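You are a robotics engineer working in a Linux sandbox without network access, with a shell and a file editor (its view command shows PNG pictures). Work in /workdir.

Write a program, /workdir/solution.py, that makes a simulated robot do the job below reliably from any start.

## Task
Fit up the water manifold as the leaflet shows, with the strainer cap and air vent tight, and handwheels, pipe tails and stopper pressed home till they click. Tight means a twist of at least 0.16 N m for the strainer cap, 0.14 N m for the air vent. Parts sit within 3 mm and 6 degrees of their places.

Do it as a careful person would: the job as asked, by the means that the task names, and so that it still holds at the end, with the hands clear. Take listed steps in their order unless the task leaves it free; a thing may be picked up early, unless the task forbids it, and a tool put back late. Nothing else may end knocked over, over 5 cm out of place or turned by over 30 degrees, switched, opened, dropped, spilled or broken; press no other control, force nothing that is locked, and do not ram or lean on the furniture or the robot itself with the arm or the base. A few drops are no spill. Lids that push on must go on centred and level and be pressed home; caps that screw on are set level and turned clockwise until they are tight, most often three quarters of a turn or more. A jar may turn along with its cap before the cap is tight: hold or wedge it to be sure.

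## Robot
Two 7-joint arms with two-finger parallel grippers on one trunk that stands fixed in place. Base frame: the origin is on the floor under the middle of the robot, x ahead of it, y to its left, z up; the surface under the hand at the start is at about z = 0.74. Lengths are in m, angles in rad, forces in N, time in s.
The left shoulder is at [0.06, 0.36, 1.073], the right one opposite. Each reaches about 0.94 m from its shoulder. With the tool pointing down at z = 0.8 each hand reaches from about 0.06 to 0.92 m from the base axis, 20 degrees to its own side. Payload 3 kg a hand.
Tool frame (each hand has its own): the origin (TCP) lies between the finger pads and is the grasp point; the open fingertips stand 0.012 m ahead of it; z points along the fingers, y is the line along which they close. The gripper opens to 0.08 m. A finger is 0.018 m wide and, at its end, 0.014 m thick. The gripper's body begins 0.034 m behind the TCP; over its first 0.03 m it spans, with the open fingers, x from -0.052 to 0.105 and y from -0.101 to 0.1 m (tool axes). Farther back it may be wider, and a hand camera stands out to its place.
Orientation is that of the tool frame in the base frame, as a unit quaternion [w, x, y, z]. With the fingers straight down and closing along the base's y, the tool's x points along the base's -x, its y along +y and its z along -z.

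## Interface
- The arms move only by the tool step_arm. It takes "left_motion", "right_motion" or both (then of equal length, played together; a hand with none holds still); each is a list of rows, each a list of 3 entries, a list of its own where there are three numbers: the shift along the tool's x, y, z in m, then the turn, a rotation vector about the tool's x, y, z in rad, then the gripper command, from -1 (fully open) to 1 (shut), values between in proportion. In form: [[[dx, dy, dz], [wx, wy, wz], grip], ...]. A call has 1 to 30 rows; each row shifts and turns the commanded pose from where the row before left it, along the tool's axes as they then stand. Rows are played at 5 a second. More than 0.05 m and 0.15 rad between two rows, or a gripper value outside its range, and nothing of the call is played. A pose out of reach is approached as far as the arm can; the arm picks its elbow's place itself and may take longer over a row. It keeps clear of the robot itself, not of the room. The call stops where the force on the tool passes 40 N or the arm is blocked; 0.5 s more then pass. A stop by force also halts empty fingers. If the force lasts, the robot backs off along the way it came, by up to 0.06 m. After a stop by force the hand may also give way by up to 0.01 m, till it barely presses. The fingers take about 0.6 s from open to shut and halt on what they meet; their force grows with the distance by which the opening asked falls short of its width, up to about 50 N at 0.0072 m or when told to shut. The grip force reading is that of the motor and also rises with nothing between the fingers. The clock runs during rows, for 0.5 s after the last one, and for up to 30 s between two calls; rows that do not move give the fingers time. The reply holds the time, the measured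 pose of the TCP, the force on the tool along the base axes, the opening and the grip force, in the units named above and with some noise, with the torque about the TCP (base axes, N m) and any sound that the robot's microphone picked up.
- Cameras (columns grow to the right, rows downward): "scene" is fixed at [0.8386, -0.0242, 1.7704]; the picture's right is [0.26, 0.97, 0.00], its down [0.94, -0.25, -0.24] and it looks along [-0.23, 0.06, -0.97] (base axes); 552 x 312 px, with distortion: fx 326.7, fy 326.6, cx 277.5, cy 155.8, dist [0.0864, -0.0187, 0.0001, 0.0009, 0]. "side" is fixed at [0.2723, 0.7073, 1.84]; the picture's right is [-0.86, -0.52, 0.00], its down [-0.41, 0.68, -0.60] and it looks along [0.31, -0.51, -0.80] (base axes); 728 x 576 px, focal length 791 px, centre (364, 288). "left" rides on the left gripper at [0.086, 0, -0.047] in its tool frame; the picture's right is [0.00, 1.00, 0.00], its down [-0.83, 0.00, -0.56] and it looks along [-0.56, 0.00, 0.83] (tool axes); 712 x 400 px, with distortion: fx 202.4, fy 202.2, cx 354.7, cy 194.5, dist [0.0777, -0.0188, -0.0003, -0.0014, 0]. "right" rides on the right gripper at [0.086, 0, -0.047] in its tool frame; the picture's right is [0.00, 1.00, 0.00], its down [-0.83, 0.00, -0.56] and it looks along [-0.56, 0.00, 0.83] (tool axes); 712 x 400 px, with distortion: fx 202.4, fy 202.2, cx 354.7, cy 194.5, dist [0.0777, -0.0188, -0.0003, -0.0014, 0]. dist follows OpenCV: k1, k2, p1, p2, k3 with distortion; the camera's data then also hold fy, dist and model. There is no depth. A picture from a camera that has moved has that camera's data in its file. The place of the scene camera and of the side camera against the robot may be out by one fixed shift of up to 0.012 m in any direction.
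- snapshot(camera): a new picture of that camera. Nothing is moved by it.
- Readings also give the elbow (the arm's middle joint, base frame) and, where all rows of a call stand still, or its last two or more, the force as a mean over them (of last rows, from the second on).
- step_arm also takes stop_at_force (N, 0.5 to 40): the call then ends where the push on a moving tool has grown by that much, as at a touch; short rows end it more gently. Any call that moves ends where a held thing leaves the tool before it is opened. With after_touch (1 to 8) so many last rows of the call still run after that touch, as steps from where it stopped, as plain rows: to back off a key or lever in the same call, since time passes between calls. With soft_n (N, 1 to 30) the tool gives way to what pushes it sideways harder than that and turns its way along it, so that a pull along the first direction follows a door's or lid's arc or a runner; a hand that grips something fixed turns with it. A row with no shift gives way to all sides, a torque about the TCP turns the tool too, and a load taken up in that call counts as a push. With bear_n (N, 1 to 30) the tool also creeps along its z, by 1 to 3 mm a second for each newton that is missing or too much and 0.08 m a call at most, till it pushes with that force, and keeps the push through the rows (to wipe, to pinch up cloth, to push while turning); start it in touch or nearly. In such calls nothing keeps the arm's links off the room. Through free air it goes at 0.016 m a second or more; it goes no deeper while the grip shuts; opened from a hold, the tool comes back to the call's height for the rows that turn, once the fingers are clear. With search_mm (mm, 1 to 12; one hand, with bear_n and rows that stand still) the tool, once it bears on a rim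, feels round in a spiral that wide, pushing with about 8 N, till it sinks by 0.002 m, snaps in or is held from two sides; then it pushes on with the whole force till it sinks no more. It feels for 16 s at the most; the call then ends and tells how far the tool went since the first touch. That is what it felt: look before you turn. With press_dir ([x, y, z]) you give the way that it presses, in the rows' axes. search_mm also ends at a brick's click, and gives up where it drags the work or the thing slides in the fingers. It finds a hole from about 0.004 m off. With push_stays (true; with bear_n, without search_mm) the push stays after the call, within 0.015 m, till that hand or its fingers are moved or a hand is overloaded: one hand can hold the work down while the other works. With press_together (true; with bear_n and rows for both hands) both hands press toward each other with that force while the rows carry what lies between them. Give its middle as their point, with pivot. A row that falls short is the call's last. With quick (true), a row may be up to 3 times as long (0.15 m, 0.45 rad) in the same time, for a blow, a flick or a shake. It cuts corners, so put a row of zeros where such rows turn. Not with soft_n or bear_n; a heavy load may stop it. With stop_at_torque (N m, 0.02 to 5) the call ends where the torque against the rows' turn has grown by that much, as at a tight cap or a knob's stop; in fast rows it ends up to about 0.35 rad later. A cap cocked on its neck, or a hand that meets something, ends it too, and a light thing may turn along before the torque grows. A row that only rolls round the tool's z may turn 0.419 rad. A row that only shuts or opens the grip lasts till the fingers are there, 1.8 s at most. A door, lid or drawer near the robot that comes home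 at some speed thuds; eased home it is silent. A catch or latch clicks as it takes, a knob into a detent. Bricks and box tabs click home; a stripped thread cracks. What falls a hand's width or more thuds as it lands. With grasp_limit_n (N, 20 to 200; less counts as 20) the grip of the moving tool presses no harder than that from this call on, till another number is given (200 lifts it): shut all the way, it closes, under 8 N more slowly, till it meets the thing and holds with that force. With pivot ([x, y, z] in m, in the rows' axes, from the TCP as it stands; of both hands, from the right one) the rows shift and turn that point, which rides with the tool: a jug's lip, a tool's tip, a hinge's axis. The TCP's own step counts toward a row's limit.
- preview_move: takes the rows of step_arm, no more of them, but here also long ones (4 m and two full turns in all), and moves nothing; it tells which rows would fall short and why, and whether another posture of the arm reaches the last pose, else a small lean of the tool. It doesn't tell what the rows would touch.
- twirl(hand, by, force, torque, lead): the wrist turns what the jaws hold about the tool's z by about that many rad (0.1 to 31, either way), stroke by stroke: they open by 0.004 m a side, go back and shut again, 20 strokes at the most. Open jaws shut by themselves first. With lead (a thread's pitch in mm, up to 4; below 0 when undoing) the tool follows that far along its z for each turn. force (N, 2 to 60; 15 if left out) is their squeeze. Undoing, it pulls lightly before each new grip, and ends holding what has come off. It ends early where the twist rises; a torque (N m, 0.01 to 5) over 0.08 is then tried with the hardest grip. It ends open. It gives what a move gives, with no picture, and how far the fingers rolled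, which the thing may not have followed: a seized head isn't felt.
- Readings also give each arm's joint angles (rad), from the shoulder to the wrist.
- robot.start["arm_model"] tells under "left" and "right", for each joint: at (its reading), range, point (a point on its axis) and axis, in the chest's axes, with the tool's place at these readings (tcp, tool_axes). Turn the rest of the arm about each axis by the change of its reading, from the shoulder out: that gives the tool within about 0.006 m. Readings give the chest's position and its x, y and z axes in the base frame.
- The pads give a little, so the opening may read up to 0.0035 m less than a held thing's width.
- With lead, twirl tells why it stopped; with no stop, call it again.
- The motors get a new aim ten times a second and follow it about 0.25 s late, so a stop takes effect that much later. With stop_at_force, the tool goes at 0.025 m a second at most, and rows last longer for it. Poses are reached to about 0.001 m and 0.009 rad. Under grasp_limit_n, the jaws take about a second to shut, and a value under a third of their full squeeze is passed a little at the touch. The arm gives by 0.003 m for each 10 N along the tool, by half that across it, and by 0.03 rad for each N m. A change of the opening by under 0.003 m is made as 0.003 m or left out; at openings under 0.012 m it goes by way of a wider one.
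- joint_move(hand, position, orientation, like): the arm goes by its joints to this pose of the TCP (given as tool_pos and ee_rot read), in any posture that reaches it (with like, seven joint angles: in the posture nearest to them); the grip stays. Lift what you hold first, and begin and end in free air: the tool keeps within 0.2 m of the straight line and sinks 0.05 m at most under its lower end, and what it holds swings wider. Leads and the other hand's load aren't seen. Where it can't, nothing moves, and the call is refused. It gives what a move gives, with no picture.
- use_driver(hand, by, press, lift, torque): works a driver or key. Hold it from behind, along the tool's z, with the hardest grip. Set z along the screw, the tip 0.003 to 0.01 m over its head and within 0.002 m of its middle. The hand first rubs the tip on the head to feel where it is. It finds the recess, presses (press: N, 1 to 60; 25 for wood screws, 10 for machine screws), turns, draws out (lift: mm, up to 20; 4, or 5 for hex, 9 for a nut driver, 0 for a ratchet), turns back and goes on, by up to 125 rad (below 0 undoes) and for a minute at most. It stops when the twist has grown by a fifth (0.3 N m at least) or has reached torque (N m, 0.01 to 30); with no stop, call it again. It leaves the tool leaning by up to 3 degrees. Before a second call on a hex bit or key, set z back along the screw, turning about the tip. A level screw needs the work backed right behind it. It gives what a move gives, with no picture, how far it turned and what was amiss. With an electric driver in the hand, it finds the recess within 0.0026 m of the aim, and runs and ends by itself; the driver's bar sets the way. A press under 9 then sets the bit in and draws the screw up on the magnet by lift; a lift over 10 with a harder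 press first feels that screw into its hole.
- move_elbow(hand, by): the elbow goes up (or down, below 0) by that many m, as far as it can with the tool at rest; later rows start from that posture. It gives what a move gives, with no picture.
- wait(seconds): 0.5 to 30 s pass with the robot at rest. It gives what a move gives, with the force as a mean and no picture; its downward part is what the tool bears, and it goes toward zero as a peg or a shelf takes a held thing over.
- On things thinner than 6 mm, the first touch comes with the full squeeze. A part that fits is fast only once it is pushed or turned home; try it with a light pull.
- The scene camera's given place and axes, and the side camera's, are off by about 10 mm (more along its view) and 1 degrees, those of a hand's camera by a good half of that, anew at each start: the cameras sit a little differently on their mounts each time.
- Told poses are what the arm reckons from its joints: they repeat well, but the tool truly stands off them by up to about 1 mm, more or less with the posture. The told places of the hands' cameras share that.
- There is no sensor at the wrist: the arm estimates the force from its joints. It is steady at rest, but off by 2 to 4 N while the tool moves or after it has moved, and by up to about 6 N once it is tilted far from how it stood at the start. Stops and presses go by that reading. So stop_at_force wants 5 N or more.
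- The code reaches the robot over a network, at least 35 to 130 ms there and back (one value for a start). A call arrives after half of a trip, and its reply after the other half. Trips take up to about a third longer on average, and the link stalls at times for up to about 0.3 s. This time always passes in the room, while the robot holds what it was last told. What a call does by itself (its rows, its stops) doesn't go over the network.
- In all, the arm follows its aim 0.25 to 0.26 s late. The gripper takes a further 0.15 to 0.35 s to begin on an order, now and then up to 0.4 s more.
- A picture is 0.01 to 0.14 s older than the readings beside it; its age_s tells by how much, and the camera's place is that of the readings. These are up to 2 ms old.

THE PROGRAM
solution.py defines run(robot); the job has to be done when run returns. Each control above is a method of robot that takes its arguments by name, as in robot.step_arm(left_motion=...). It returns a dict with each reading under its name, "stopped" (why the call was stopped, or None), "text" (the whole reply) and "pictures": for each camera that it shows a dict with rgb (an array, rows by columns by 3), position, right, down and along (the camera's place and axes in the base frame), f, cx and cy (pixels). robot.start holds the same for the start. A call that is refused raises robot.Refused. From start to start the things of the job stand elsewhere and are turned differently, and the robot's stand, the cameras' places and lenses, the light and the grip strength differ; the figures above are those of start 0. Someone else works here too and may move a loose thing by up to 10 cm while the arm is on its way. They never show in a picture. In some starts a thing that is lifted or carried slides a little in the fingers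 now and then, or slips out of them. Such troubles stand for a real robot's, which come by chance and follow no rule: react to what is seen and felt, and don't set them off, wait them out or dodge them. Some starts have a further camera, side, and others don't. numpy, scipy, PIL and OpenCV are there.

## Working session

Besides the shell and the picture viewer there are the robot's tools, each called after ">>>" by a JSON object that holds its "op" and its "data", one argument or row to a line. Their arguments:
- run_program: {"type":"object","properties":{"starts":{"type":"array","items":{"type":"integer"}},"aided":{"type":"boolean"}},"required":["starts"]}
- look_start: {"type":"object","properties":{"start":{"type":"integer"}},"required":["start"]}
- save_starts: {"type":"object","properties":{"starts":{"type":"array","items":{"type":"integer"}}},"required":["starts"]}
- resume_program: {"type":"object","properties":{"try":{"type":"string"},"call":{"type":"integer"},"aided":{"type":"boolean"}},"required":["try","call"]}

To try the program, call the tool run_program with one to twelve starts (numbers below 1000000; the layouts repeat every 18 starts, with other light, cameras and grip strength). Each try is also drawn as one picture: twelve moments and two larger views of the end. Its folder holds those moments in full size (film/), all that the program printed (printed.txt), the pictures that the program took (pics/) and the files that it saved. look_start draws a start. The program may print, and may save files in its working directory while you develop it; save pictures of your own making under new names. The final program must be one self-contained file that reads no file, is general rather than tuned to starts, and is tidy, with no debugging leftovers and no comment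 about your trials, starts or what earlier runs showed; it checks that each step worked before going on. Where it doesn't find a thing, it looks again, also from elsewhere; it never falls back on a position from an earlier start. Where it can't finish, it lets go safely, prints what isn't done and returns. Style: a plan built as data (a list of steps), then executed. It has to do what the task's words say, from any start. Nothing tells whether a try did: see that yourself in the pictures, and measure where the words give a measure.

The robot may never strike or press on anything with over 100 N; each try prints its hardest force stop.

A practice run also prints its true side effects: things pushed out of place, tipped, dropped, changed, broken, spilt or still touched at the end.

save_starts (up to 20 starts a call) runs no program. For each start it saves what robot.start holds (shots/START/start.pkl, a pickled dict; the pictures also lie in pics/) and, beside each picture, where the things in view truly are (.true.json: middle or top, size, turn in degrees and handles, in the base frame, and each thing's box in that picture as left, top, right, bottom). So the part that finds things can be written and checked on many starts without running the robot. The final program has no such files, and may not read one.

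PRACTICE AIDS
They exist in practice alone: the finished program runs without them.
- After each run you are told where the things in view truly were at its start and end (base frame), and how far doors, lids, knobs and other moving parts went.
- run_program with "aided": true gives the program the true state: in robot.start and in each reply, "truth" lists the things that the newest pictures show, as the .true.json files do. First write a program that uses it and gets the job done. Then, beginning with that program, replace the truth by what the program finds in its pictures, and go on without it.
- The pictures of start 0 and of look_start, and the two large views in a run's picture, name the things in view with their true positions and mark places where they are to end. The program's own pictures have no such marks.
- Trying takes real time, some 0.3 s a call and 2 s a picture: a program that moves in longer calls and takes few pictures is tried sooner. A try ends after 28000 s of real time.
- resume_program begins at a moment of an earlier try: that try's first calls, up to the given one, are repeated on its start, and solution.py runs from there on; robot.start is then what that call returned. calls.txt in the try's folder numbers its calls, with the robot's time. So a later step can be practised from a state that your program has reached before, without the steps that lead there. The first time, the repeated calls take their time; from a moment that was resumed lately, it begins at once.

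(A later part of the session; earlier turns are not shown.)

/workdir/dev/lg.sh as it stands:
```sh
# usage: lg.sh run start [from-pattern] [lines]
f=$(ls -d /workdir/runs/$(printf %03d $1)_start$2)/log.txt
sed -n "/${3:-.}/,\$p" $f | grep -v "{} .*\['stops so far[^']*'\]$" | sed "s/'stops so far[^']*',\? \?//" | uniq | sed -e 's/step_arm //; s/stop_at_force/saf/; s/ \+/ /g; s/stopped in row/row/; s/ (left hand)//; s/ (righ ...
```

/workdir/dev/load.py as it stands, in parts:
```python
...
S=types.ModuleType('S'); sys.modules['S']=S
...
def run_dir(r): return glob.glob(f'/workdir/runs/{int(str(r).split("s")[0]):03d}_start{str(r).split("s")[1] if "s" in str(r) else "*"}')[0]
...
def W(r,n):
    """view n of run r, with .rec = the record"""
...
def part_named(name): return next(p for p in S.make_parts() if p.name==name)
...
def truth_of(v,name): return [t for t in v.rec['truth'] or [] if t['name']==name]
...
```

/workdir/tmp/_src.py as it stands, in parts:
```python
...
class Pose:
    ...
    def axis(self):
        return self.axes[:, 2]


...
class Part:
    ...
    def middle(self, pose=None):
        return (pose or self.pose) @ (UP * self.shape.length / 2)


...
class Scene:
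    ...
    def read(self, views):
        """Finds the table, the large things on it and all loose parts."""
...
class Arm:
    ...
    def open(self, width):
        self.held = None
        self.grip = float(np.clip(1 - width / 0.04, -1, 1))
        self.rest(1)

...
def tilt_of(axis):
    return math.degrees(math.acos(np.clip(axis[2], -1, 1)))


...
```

```bash
cd /workdir; W=200 bash dev/lg.sh 18 36 "==== green pipe tail" 62
```

```text
[274|721] fit ==================== green pipe tail
[277|728] confirm -> w62 True [ 675.83 -253.73 747.94] z[-0.02 -0.09 1. ] T [-0.08 1.61 -0.29] tilt 0
[277|728] take right green pipe tail [ 674.4 -261.2 827.6] yaw 80 tilt 25.4 cost 2.2 w 15/31
[280|736] . right {'saf': 9} [ 674.8 -261.5 827.8] F [-1.5, -1.9, -1.5] o 0.0312 []
[284|742] check_hold -> w63 SLID hold [35.08 0. 88.57] z[-0.34 -0. -0.94] T [ -0.42 -1.25 -15.23] tilt 5
[284|742] mm -> w63 0.69 [769.79 -12.82] yaw 97.26
[287|747] . right {'saf': 6} [809.2 -24.9 884. ] F [0.5, -0.3, -0.6] o 0.0148 ['row 10 FORCE']
[287|747] depth -> 15.6 lateral [-0.12 1.37] [808.7 -24.8 884.1] yaw 59 tilt 20.0
[288|750] . right {'saf': 25} [811. -22.9 883.4] F [-2.5, 1.4, 22.5] o 0.0148 []
[288|750] depth -> 16.2 lateral [1.99 3.59] [810.5 -22.8 883.5] yaw 58 tilt 20.2
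[289|752] . right {'saf': 36} [814.3 -20.4 882.2] F [-1.5, -0.2, 2.2] o 0.0148 ['row 9: the force on the tool passed its limit at 41 N (the readings are from after the stop); the commanded pose is now
[291|756] . right {'saf': 8} [814.3 -20.1 886.5] F [0.3, -0.5, -1.1] o 0.0148 []
Fitting the green pipe tail: the green pipe tail did not click; trying again.
[292|757] put_down right for right
[294|762] check_hold -> w64 ok hold [35.08 0. 88.57] z[-0.34 -0. -0.94] T [ -0.27 2.51 -16.39] tilt 11
[296|766] . right {'saf': 5} [623.7 -81.2 827.5] F [-1.2, 0.3, -1.1] o 0.0148 []
[298|768] put_down -> [622.5 -80.7 887.2] yaw 100 tilt 20.2
[300|770] survey 
[334|834] survey -> manifold [770.18 -13.51 740. ] stopper [692.0, -357.0, 758.0]; green pipe tail [614.0, -18.0, 747.0]; yellow pipe tail [754.0, -261.0, 798.0]
[334|834] fit ==================== green pipe tail
[339|856] confirm -> w80 True [620.59 -66.89 747.99] z[-0.15 0.99 -0.01] T [-0.97 -0.46 -0.42] tilt 90
[339|856] take right green pipe tail [613.8 -22.4 754.1] yaw 99 tilt 0.5 cost 2.5 w 15/31
[342|865] . right {'saf': 9} [614.6 -21.8 753.8] F [-1.6, -0.2, 0.8] o 0.0315 []
[344|867] hand_over right
[344|867] handing -> [530. 27.9 916.9] yaw 90 tilt 44.8 take [ 0. 0. 80.] yaw -0 tilt 0.0
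[346|872] check_hold -> w81 ok hold [45.78 0. 6.49] z[-1. -0. -0.] T [-0.61 -1.39 -0.36] tilt 45
[350|881] . left {'saf': 10} [530.3 57.5 935.3] F [3.7, -0.3, -0.4] o 0.0315 []
[355|891] put_down left for right
[357|896] check_hold -> w82 ok hold [ 0. 0. 80.] z[ 0. 0. -1.] T [-0.43 0.49 0.23] tilt 1
[359|899] . left {'saf': 5} [564.1 12.5 820.2] F [1.0, -0.3, 0.0] o 0.0148 ['row 5 FORCE']
[361|901] put_down -> [563.5 12. 880.5] yaw -100 tilt 0.2
[364|907] confirm -> w83 True [563.52 10.31 739.9 ] z[0.01 0.01 1. ] T [-0.18 -1.16 -0.1 ] tilt 0
[364|907] take left green pipe tail [564. 11.2 819.9] yaw -110 tilt 20.7 cost 2.4 w 15/31
[367|914] . left {'saf': 9} [563.8 12.2 820.3] F [1.7, 0.2, 1.1] o 0.0315 []
[371|922] check_hold -> w84 ok hold [27.44 0. 75.17] z[-0.35 -0. -0.94] T [ 0.25 -1.74 -0.11] tilt 1
[371|922] mm -> w84 0.69 [769.99 -13.35] yaw 97.65
[374|927] . left {'saf': 6} [808.2 -28.3 865.4] F [1.5, -0.1, 1.2] o 0.0148 ['row 10 FORCE']
[374|927] depth -> 19.3 lateral [ 0.22 -0.6 ] [807.8 -28.7 865.2] yaw -40 tilt 20.1
[375|929] . left {'saf': 25} [808.3 -28.2 864.2] F [-4.0, 2.5, 19.4] o 0.0148 ['heard: snap']
[379|934] mm -> w85 0.70 [770.01 -13.41] yaw 97.66
[379|934] see_in_seat -> w85 rise -0.9 T [ 0.37 -0.57 -0.92] tilt 0
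[379|934] fit ==================== stopper
[388|962] confirm -> w87 True [ 711.51 -353.79 755.48] z[-0.98 -0.17 0.14] T [-0.5 -1.19 0.39] tilt 81
[388|962] take right stopper [ 703.7 -355.1 763.3] yaw -170 tilt 8.2 cost 2.5 w 15/31
[392|978] . right {'saf': 9} [ 704.8 -354.7 763.1] F [-2.1, -0.4, -1.4] o 0.0308 []
[394|980] hand_over right
[394|980] handing -> [529.9 1.5 891. ] yaw 90 tilt 45.0 take [ 0. 0. 37.] yaw -0 tilt 0.0
[396|987] check_hold -> w88 SLID hold [ 5.87 -0. 8.05] z[-0.98 0. 0.17] T [ 0.44 4.79 -2.45] tilt 45
[396|987] handing -> [529.9 -3.2 889.4] yaw 90 tilt 55.0 take [ 0. 0. 37.] yaw 180 tilt 0.0
[398|990] check_hold -> w89 ok hold [ 5.87 -0. 8.05] z[-0.98 0. 0.17] T [-0.17 4.55 -1.06] tilt 35
[402|1000] . left {'saf': 10} [530.1 27.3 905.1] F [3.4, -0.1, 0.1] o 0.0376 []
[407|1012] put_down left for left
[409|1017] check_hold -> w90 SLID hold [-1.29 0. 42.98] z[ 0.03 0. -1. ] T [ 4.09 2.68 -3.53] tilt 10
[411|1020] check_hold -> w91 ok hold [-1.29 0. 42.98] z[ 0.03 0. -1. ] T [ 3.98 2.69 -3.74] tilt 9
[413|1023] . left {'saf': 5} [600.4 1.5 779.9] F [1.1, -0.5, -0.9] o 0.0205 ['row 7 FORCE']
[415|1026] put_down -> [601. 0.1 839.6] yaw 40 tilt 2.0
[418|1038] confirm -> w92 True [598.45 -0.79 740. ] T [-0.55 -0.79 0.5 ] tilt 0
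[418|1038] take left stopper [598.5 -0.8 777. ] yaw -120 tilt 10.0 cost 2.2 w 22/38
[421|1050] . left {'saf': 9} [598.6 -1.2 776.7] F [0.3, -1.8, -0.1] o 0.0376 []
[425|1056] check_hold -> w93 ok hold [ 6.96 -0. 36.03] z[-0.17 0. -0.99] T [-0.13 -0.74 -0.32] tilt 1
[425|1056] mm -> w93 0.76 [769.87 -13.28] yaw 97.51
[428|1060] . left {'saf': 6} [796. 66.3 839.8] F [1.7, -0.5, -0.6] o 0.0205 ['row 4 FORCE']
```

```bash
cd /workdir && W=210 bash dev/lg.sh 18 36 "^.425.1056. mm" 14 ; grep -h "SLID" runs/018_*/log.txt | sed 's/ \+/ /g; s/check_hold -> //' | cut -c1-130 | wc -l; grep -h "check_hold" runs/018_*/log.txt | wc -l
```

```text
29
212
```

```bash
cd /workdir/dev && cat > holds.py <<'EOF'
"""Lists the pictures of held parts with the error of the hold as it stood BEFORE the check, against the truth."""
from load import *
import re,math
KIND=lambda n:'handwheel' if 'wheel' in n else 'pipe tail' if 'tail' in n else 'blanking stopper' if 'stopper' in n else n
def cases(runs):
    for r in runs:
        log=open(run_dir(r)+'/log.txt').read()
        for n,flag in re.findall(r'check_hold -> w(\d+) (\w+)',log):
            v=W(r,int(n)); name,pl,ax=v.rec['held']; p=part_named(name); tool=S.Pose(v.tool_place,v.tool_axes); hold=S.Pose(pl,ax)
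            c=p.middle(tool@hold); T=truth_of(v,KIND(name))
            if not T: continue
            t=min(T,key=lambda t:np.linalg.norm(c-t['centre']))
            yield r,v,p,tool,hold,t,flag
def errors(p,tool,hold,t): return (t['centre']-p.middle(tool@hold))@tool.axes*1e3, t['tilt']-S.tilt_of((tool@hold).axis)
if __name__=='__main__':
    for r,v,p,tool,hold,t,flag in cases(sys.argv[1:]):
        e,dt=errors(p,tool,hold,t)
        if flag=='SLID' or np.linalg.norm(e)>2.6 or abs(dt)>3: print(r,v.n,flag,p.name,e.round(1),f'{dt:.0f}','hold',(hold.place*1e3).round(0),hold.axis.round(2))
EOF
python holds.py 18s36 18s37 18s43 18s47 18s50 18s52 18s53; python -c "
from load import *
print(W('18s36',63).rec['truth'][0])"
```

```text
18s36 58 ok blue pipe tail [ 2.7  0.7 -0.5] 3 hold [14. -0. 79.] [-0.18  0.   -0.98]
18s36 59 SLID blue pipe tail [ 3.7  0.8 -1.4] 6 hold [14. -0. 79.] [-0.18  0.   -0.98]
18s36 60 SLID blue pipe tail [-0.9  0.4  0.3] 2 hold [25. -0. 75.] [-0.31  0.   -0.95]
18s36 63 SLID green pipe tail [ 1.6  0.4 -0.9] 5 hold [27.  0. 76.] [-0.34 -0.   -0.94]
18s36 64 ok green pipe tail [ -3.2   0.1 -16.3] 11 hold [35.  0. 89.] [-0.34 -0.   -0.94]
18s36 88 SLID stopper [-1.   0.4 -0.2] -0 hold [ 9. -0.  7.] [-1.  0. -0.]
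18s36 89 ok stopper [ 1.8 -0.2 -4.3] -10 hold [ 6. -0.  8.] [-0.98  0.    0.17]
18s36 90 SLID stopper [4.3 0.6 2.5] 9 hold [ 0.  0. 37.] [ 0.  0. -1.]
18s36 91 ok stopper [ 4.9  0.5 -3.6] 9 hold [-1.  0. 43.] [ 0.03  0.   -1.  ]
18s36 145 ok stopper [ 1.4  0.9 -0.1] 4 hold [ 6.  0. 37.] [-0.17 -0.   -0.98]
18s37 45 ok blue pipe tail [ 6.8 -1.7 25.6] 5 hold [ 0.  0. 80.] [-0. -0. -1.]
18s37 62 ok blue pipe tail [-1.1 -0.6  1.1] 91 hold [45. -0.  6.] [-1.    0.    0.01]
18s37 63 ok blue pipe tail [-0.8  0.8 -0.3] 179 hold [ 0.  0. 80.] [ 0.  0. -1.]
18s37 65 ok blue pipe tail [1.4 0.8 0.2] 179 hold [-0.  0. 80.] [ 0. -0. -1.]
18s37 66 ok blue pipe tail [ 2.2  0.4 -0.8] 177 hold [-0.  0. 80.] [ 0. -0. -1.]
18s37 82 ok blue pipe tail [ 1.3  0.6 -0.4] 179 hold [-0. -0. 80.] [ 0.  0. -1.]
18s37 83 ok blue pipe tail [ 2.   0.5 -1.1] 178 hold [-0. -0. 80.] [ 0.  0. -1.]
18s37 99 ok blue pipe tail [ 4.2  0.5 -0.2] 177 hold [-0.  0. 80.] [ 0. -0. -1.]
18s37 100 ok blue pipe tail [ 4.8  0.7 -0.9] 177 hold [-0.  0. 80.] [ 0. -0. -1.]
18s37 116 ok blue pipe tail [ 1.7  0.5 -0.2] 178 hold [ 0. -0. 81.] [ 0.  0. -1.]
18s37 117 ok blue pipe tail [ 2.5  1.1 -0.4] 176 hold [ 0. -0. 81.] [ 0.  0. -1.]
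18s37 133 ok blue pipe tail [1.4 0.8 0. ] 178 hold [ 0. -0. 80.] [-0.  0. -1.]
18s37 134 ok blue pipe tail [ 2.3  1.3 -0.2] 177 hold [ 0. -0. 80.] [-0.  0. -1.]
18s43 22 SLID strainer cap [-0.2 -0.6  0.2] -0 hold [ 0. -0. 20.] [ 0.01  0.   -1.  ]
18s43 46 SLID blue pipe tail [ 2.3 -0.1 -0.9] 3 hold [ 0. -0. 81.] [ 0.  0. -1.]
18s43 47 SLID blue pipe tail [-0.  -1.1 -0.4] 3 hold [ 9. -0. 81.] [-0.1   0.   -0.99]
18s43 50 ok green pipe tail [ 3.3 -0.3 -0.5] 3 hold [-0. -0. 80.] [-0.01  0.   -1.  ]
18s43 53 ok yellow pipe tail [ 4.7 -0.6  0. ] 1 hold [ 0.  0. 80.] [ 0. -0. -1.]
18s43 62 SLID stopper [-0.3 -1.2  0.7] -2 hold [ 9. -0.  6.] [-1.  0.  0.]
18s43 63 ok stopper [-3.3 -1.1 -2.6] -18 hold [10. -0.  3.] [-0.96  0.    0.28]
18s43 64 SLID stopper [-2.2  0.6 -0.8] 16 hold [ 0.  0. 38.] [ 0.  0. -1.]
18s43 65 SLID stopper [-1.6 -0.7  3.1] 7 hold [ 3.  0. 36.] [-0.17  0.   -0.98]
18s43 66 ok stopper [-3.  -0.3  1.3] 7 hold [ 4.  0. 38.] [-0.17  0.   -0.98]
18s47 15 SLID strainer [-0.4  1.   2.7] -0 hold [-1.  0. 57.] [ 0. -0. -1.]
18s47 48 ok air vent [-2.7 -0.3 -0.5] -0 hold [ 1. -0. 39.] [ 0.  0. -1.]
18s47 64 ok blue pipe tail [ 3.3  0.1 -1.4] 4 hold [-0.  0. 80.] [ 0. -0. -1.]
18s47 65 SLID blue pipe tail [ 4.6  0.5 -1.9] 6 hold [-0.  0. 80.] [ 0. -0. -1.]
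18s47 69 ok green pipe tail [ 1.6  0.1 -0.4] 4 hold [-0.  0. 80.] [-0. -0. -1.]
18s47 70 SLID green pipe tail [ 3.1  0.  -1.5] 6 hold [-0.  0. 80.] [-0. -0. -1.]
18s47 86 ok yellow pipe tail [3.  1.1 0. ] 3 hold [ 0.  0. 81.] [-0. -0. -1.]
18s50 82 ok blue pipe tail [ 3.  -0.4 -1.5] 5 hold [ 0. -0. 80.] [-0.  0. -1.]
18s50 83 SLID blue pipe tail [ 3.2 -0.8 -1.3] 5 hold [ 0. -0. 80.] [-0.  0. -1.]
18s50 84 ok blue pipe tail [ 3.1  0.5 -1.2] 3 hold [ 8. -0. 79.] [-0.14  0.   -0.99]
18s50 89 SLID green pipe tail [ 1.7 -0.6 -0.1] 4 hold [-0.  0. 80.] [-0. -0. -1.]
18s50 90 SLID green pipe tail [-0.2  0.6  0.2] 2 hold [ 8.  0. 80.] [-0.11 -0.   -0.99]
18s50 94 SLID stopper [ 0.9  0.1 -0.1] 1 hold [5. 0. 4.] [-0.98 -0.    0.18]
18s50 95 ok stopper [-3.5 -0.1 -0.8] -7 hold [7. 0. 1.] [-0.95 -0.    0.31]
18s50 96 SLID stopper [-0.3  1.2 -1.8] 8 hold [ 0.  0. 37.] [ 0.  0. -1.]
18s50 97 ok stopper [-0.6  1.3  1. ] 8 hold [ 0.  0. 35.] [ 0.  0. -1.]
18s50 100 ok stopper [ 0.9 -0.6 -2.6] 4 hold [ 0. -0. 37.] [-0.  0. -1.]
18s52 74 SLID green handwheel [ 1.1 -0.4 -0.1] 4 hold [ 1. -0. 23.] [ 0.  0. -1.]
18s52 109 SLID yellow handwheel [-4.1 -0.1  1.3] 0 hold [ 1. -0.  3.] [ 0.35 -0.    0.94]
18s52 110 ok yellow handwheel [ 2.4 -0.7 -1.7] 0 hold [-6. -0.  6.] [ 0.35 -0.    0.94]
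18s52 122 SLID blue pipe tail [ 4.3  0.3 -1. ] 5 hold [-0.  0. 80.] [ 0. -0. -1.]
18s52 126 ok green pipe tail [ 3.2 -0.2 -0.8] 3 hold [14. -0. 78.] [-0.18  0.   -0.98]
18s52 127 ok green pipe tail [ 3.5 -0.3 -0.9] 5 hold [14. -0. 78.] [-0.18  0.   -0.98]
18s52 128 SLID green pipe tail [ 5.1 -0.6 -2.6] 7 hold [14. -0. 78.] [-0.18  0.   -0.98]
18s52 129 SLID green pipe tail [  2.9  -0.1 -18.9] 13 hold [19. -0. 93.] [-0.18  0.   -0.98]
18s52 130 ok green pipe tail [  1.7  -0.2 -18.8] 11 hold [22. -0. 93.] [-0.21  0.   -0.98]
18s53 54 ok blue pipe tail [ 5.1  0.7 -1.1] 3 hold [13.  0. 79.] [-0.17 -0.   -0.98]
18s53 55 ok blue pipe tail [ 5.6 -0.2 -2. ] 5 hold [13.  0. 79.] [-0.17 -0.   -0.98]
18s53 56 SLID blue pipe tail [ 5.   0.6 -2.6] 5 hold [13.  0. 79.] [-0.17 -0.   -0.98]
18s53 57 ok blue pipe tail [ 3.3  0.4 -0.3] 1 hold [21.  0. 75.] [-0.28 -0.   -0.96]
18s53 60 ok green pipe tail [ 5.   0.5 -0.2] 4 hold [ 0.  0. 80.] [-0. -0. -1.]
18s53 61 ok green pipe tail [ 5.2  0.2 -0.4] 4 hold [ 0.  0. 80.] [-0. -0. -1.]
18s53 62 ok green pipe tail [ 4.9  0.2 -1. ] 5 hold [ 0.  0. 80.] [-0. -0. -1.]
18s53 63 SLID green pipe tail [ 5.2  0.2 -1.7] 4 hold [ 0.  0. 80.] [-0. -0. -1.]
18s53 64 SLID green pipe tail [0.1 0.  1.1] 6 hold [13.  0. 77.] [-0.17 -0.   -0.98]
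18s53 65 ok green pipe tail [3.9 0.9 0.2] 2 hold [ 7.  0. 77.] [-0.1  -0.   -0.99]
18s53 81 ok green pipe tail [3.2 0.1 0. ] -0 hold [-1. -0. 80.] [-0.  0. -1.]
18s53 90 SLID stopper [-1.4  0.2  0.4] -0 hold [5. 0. 3.] [-1. -0.  0.]
18s53 91 ok stopper [-0.7 -0.2 -1.8] -10 hold [4. 0. 2.] [-0.98 -0.    0.18]
18s53 92 ok stopper [-2.3 -0.2  0.2] 11 hold [ 0.  0. 37.] [ 0.  0. -1.]
18s53 101 ok yellow pipe tail [3.6 0.7 0.2] 3 hold [-2.  0. 80.] [ 0. -0. -1.]
18s53 102 SLID yellow pipe tail [ 4.8  0.9 -1.5] 4 hold [-2.  0. 80.] [ 0. -0. -1.]
{'name': 'water manifold', 'centre': [0.77, -0.012, 0.776], 'size': [0.31, 0.17, 0.073], 'yaw': 98.0, 'tilt': 0, 'foot_top_z': [0.74, 0.813]}
```

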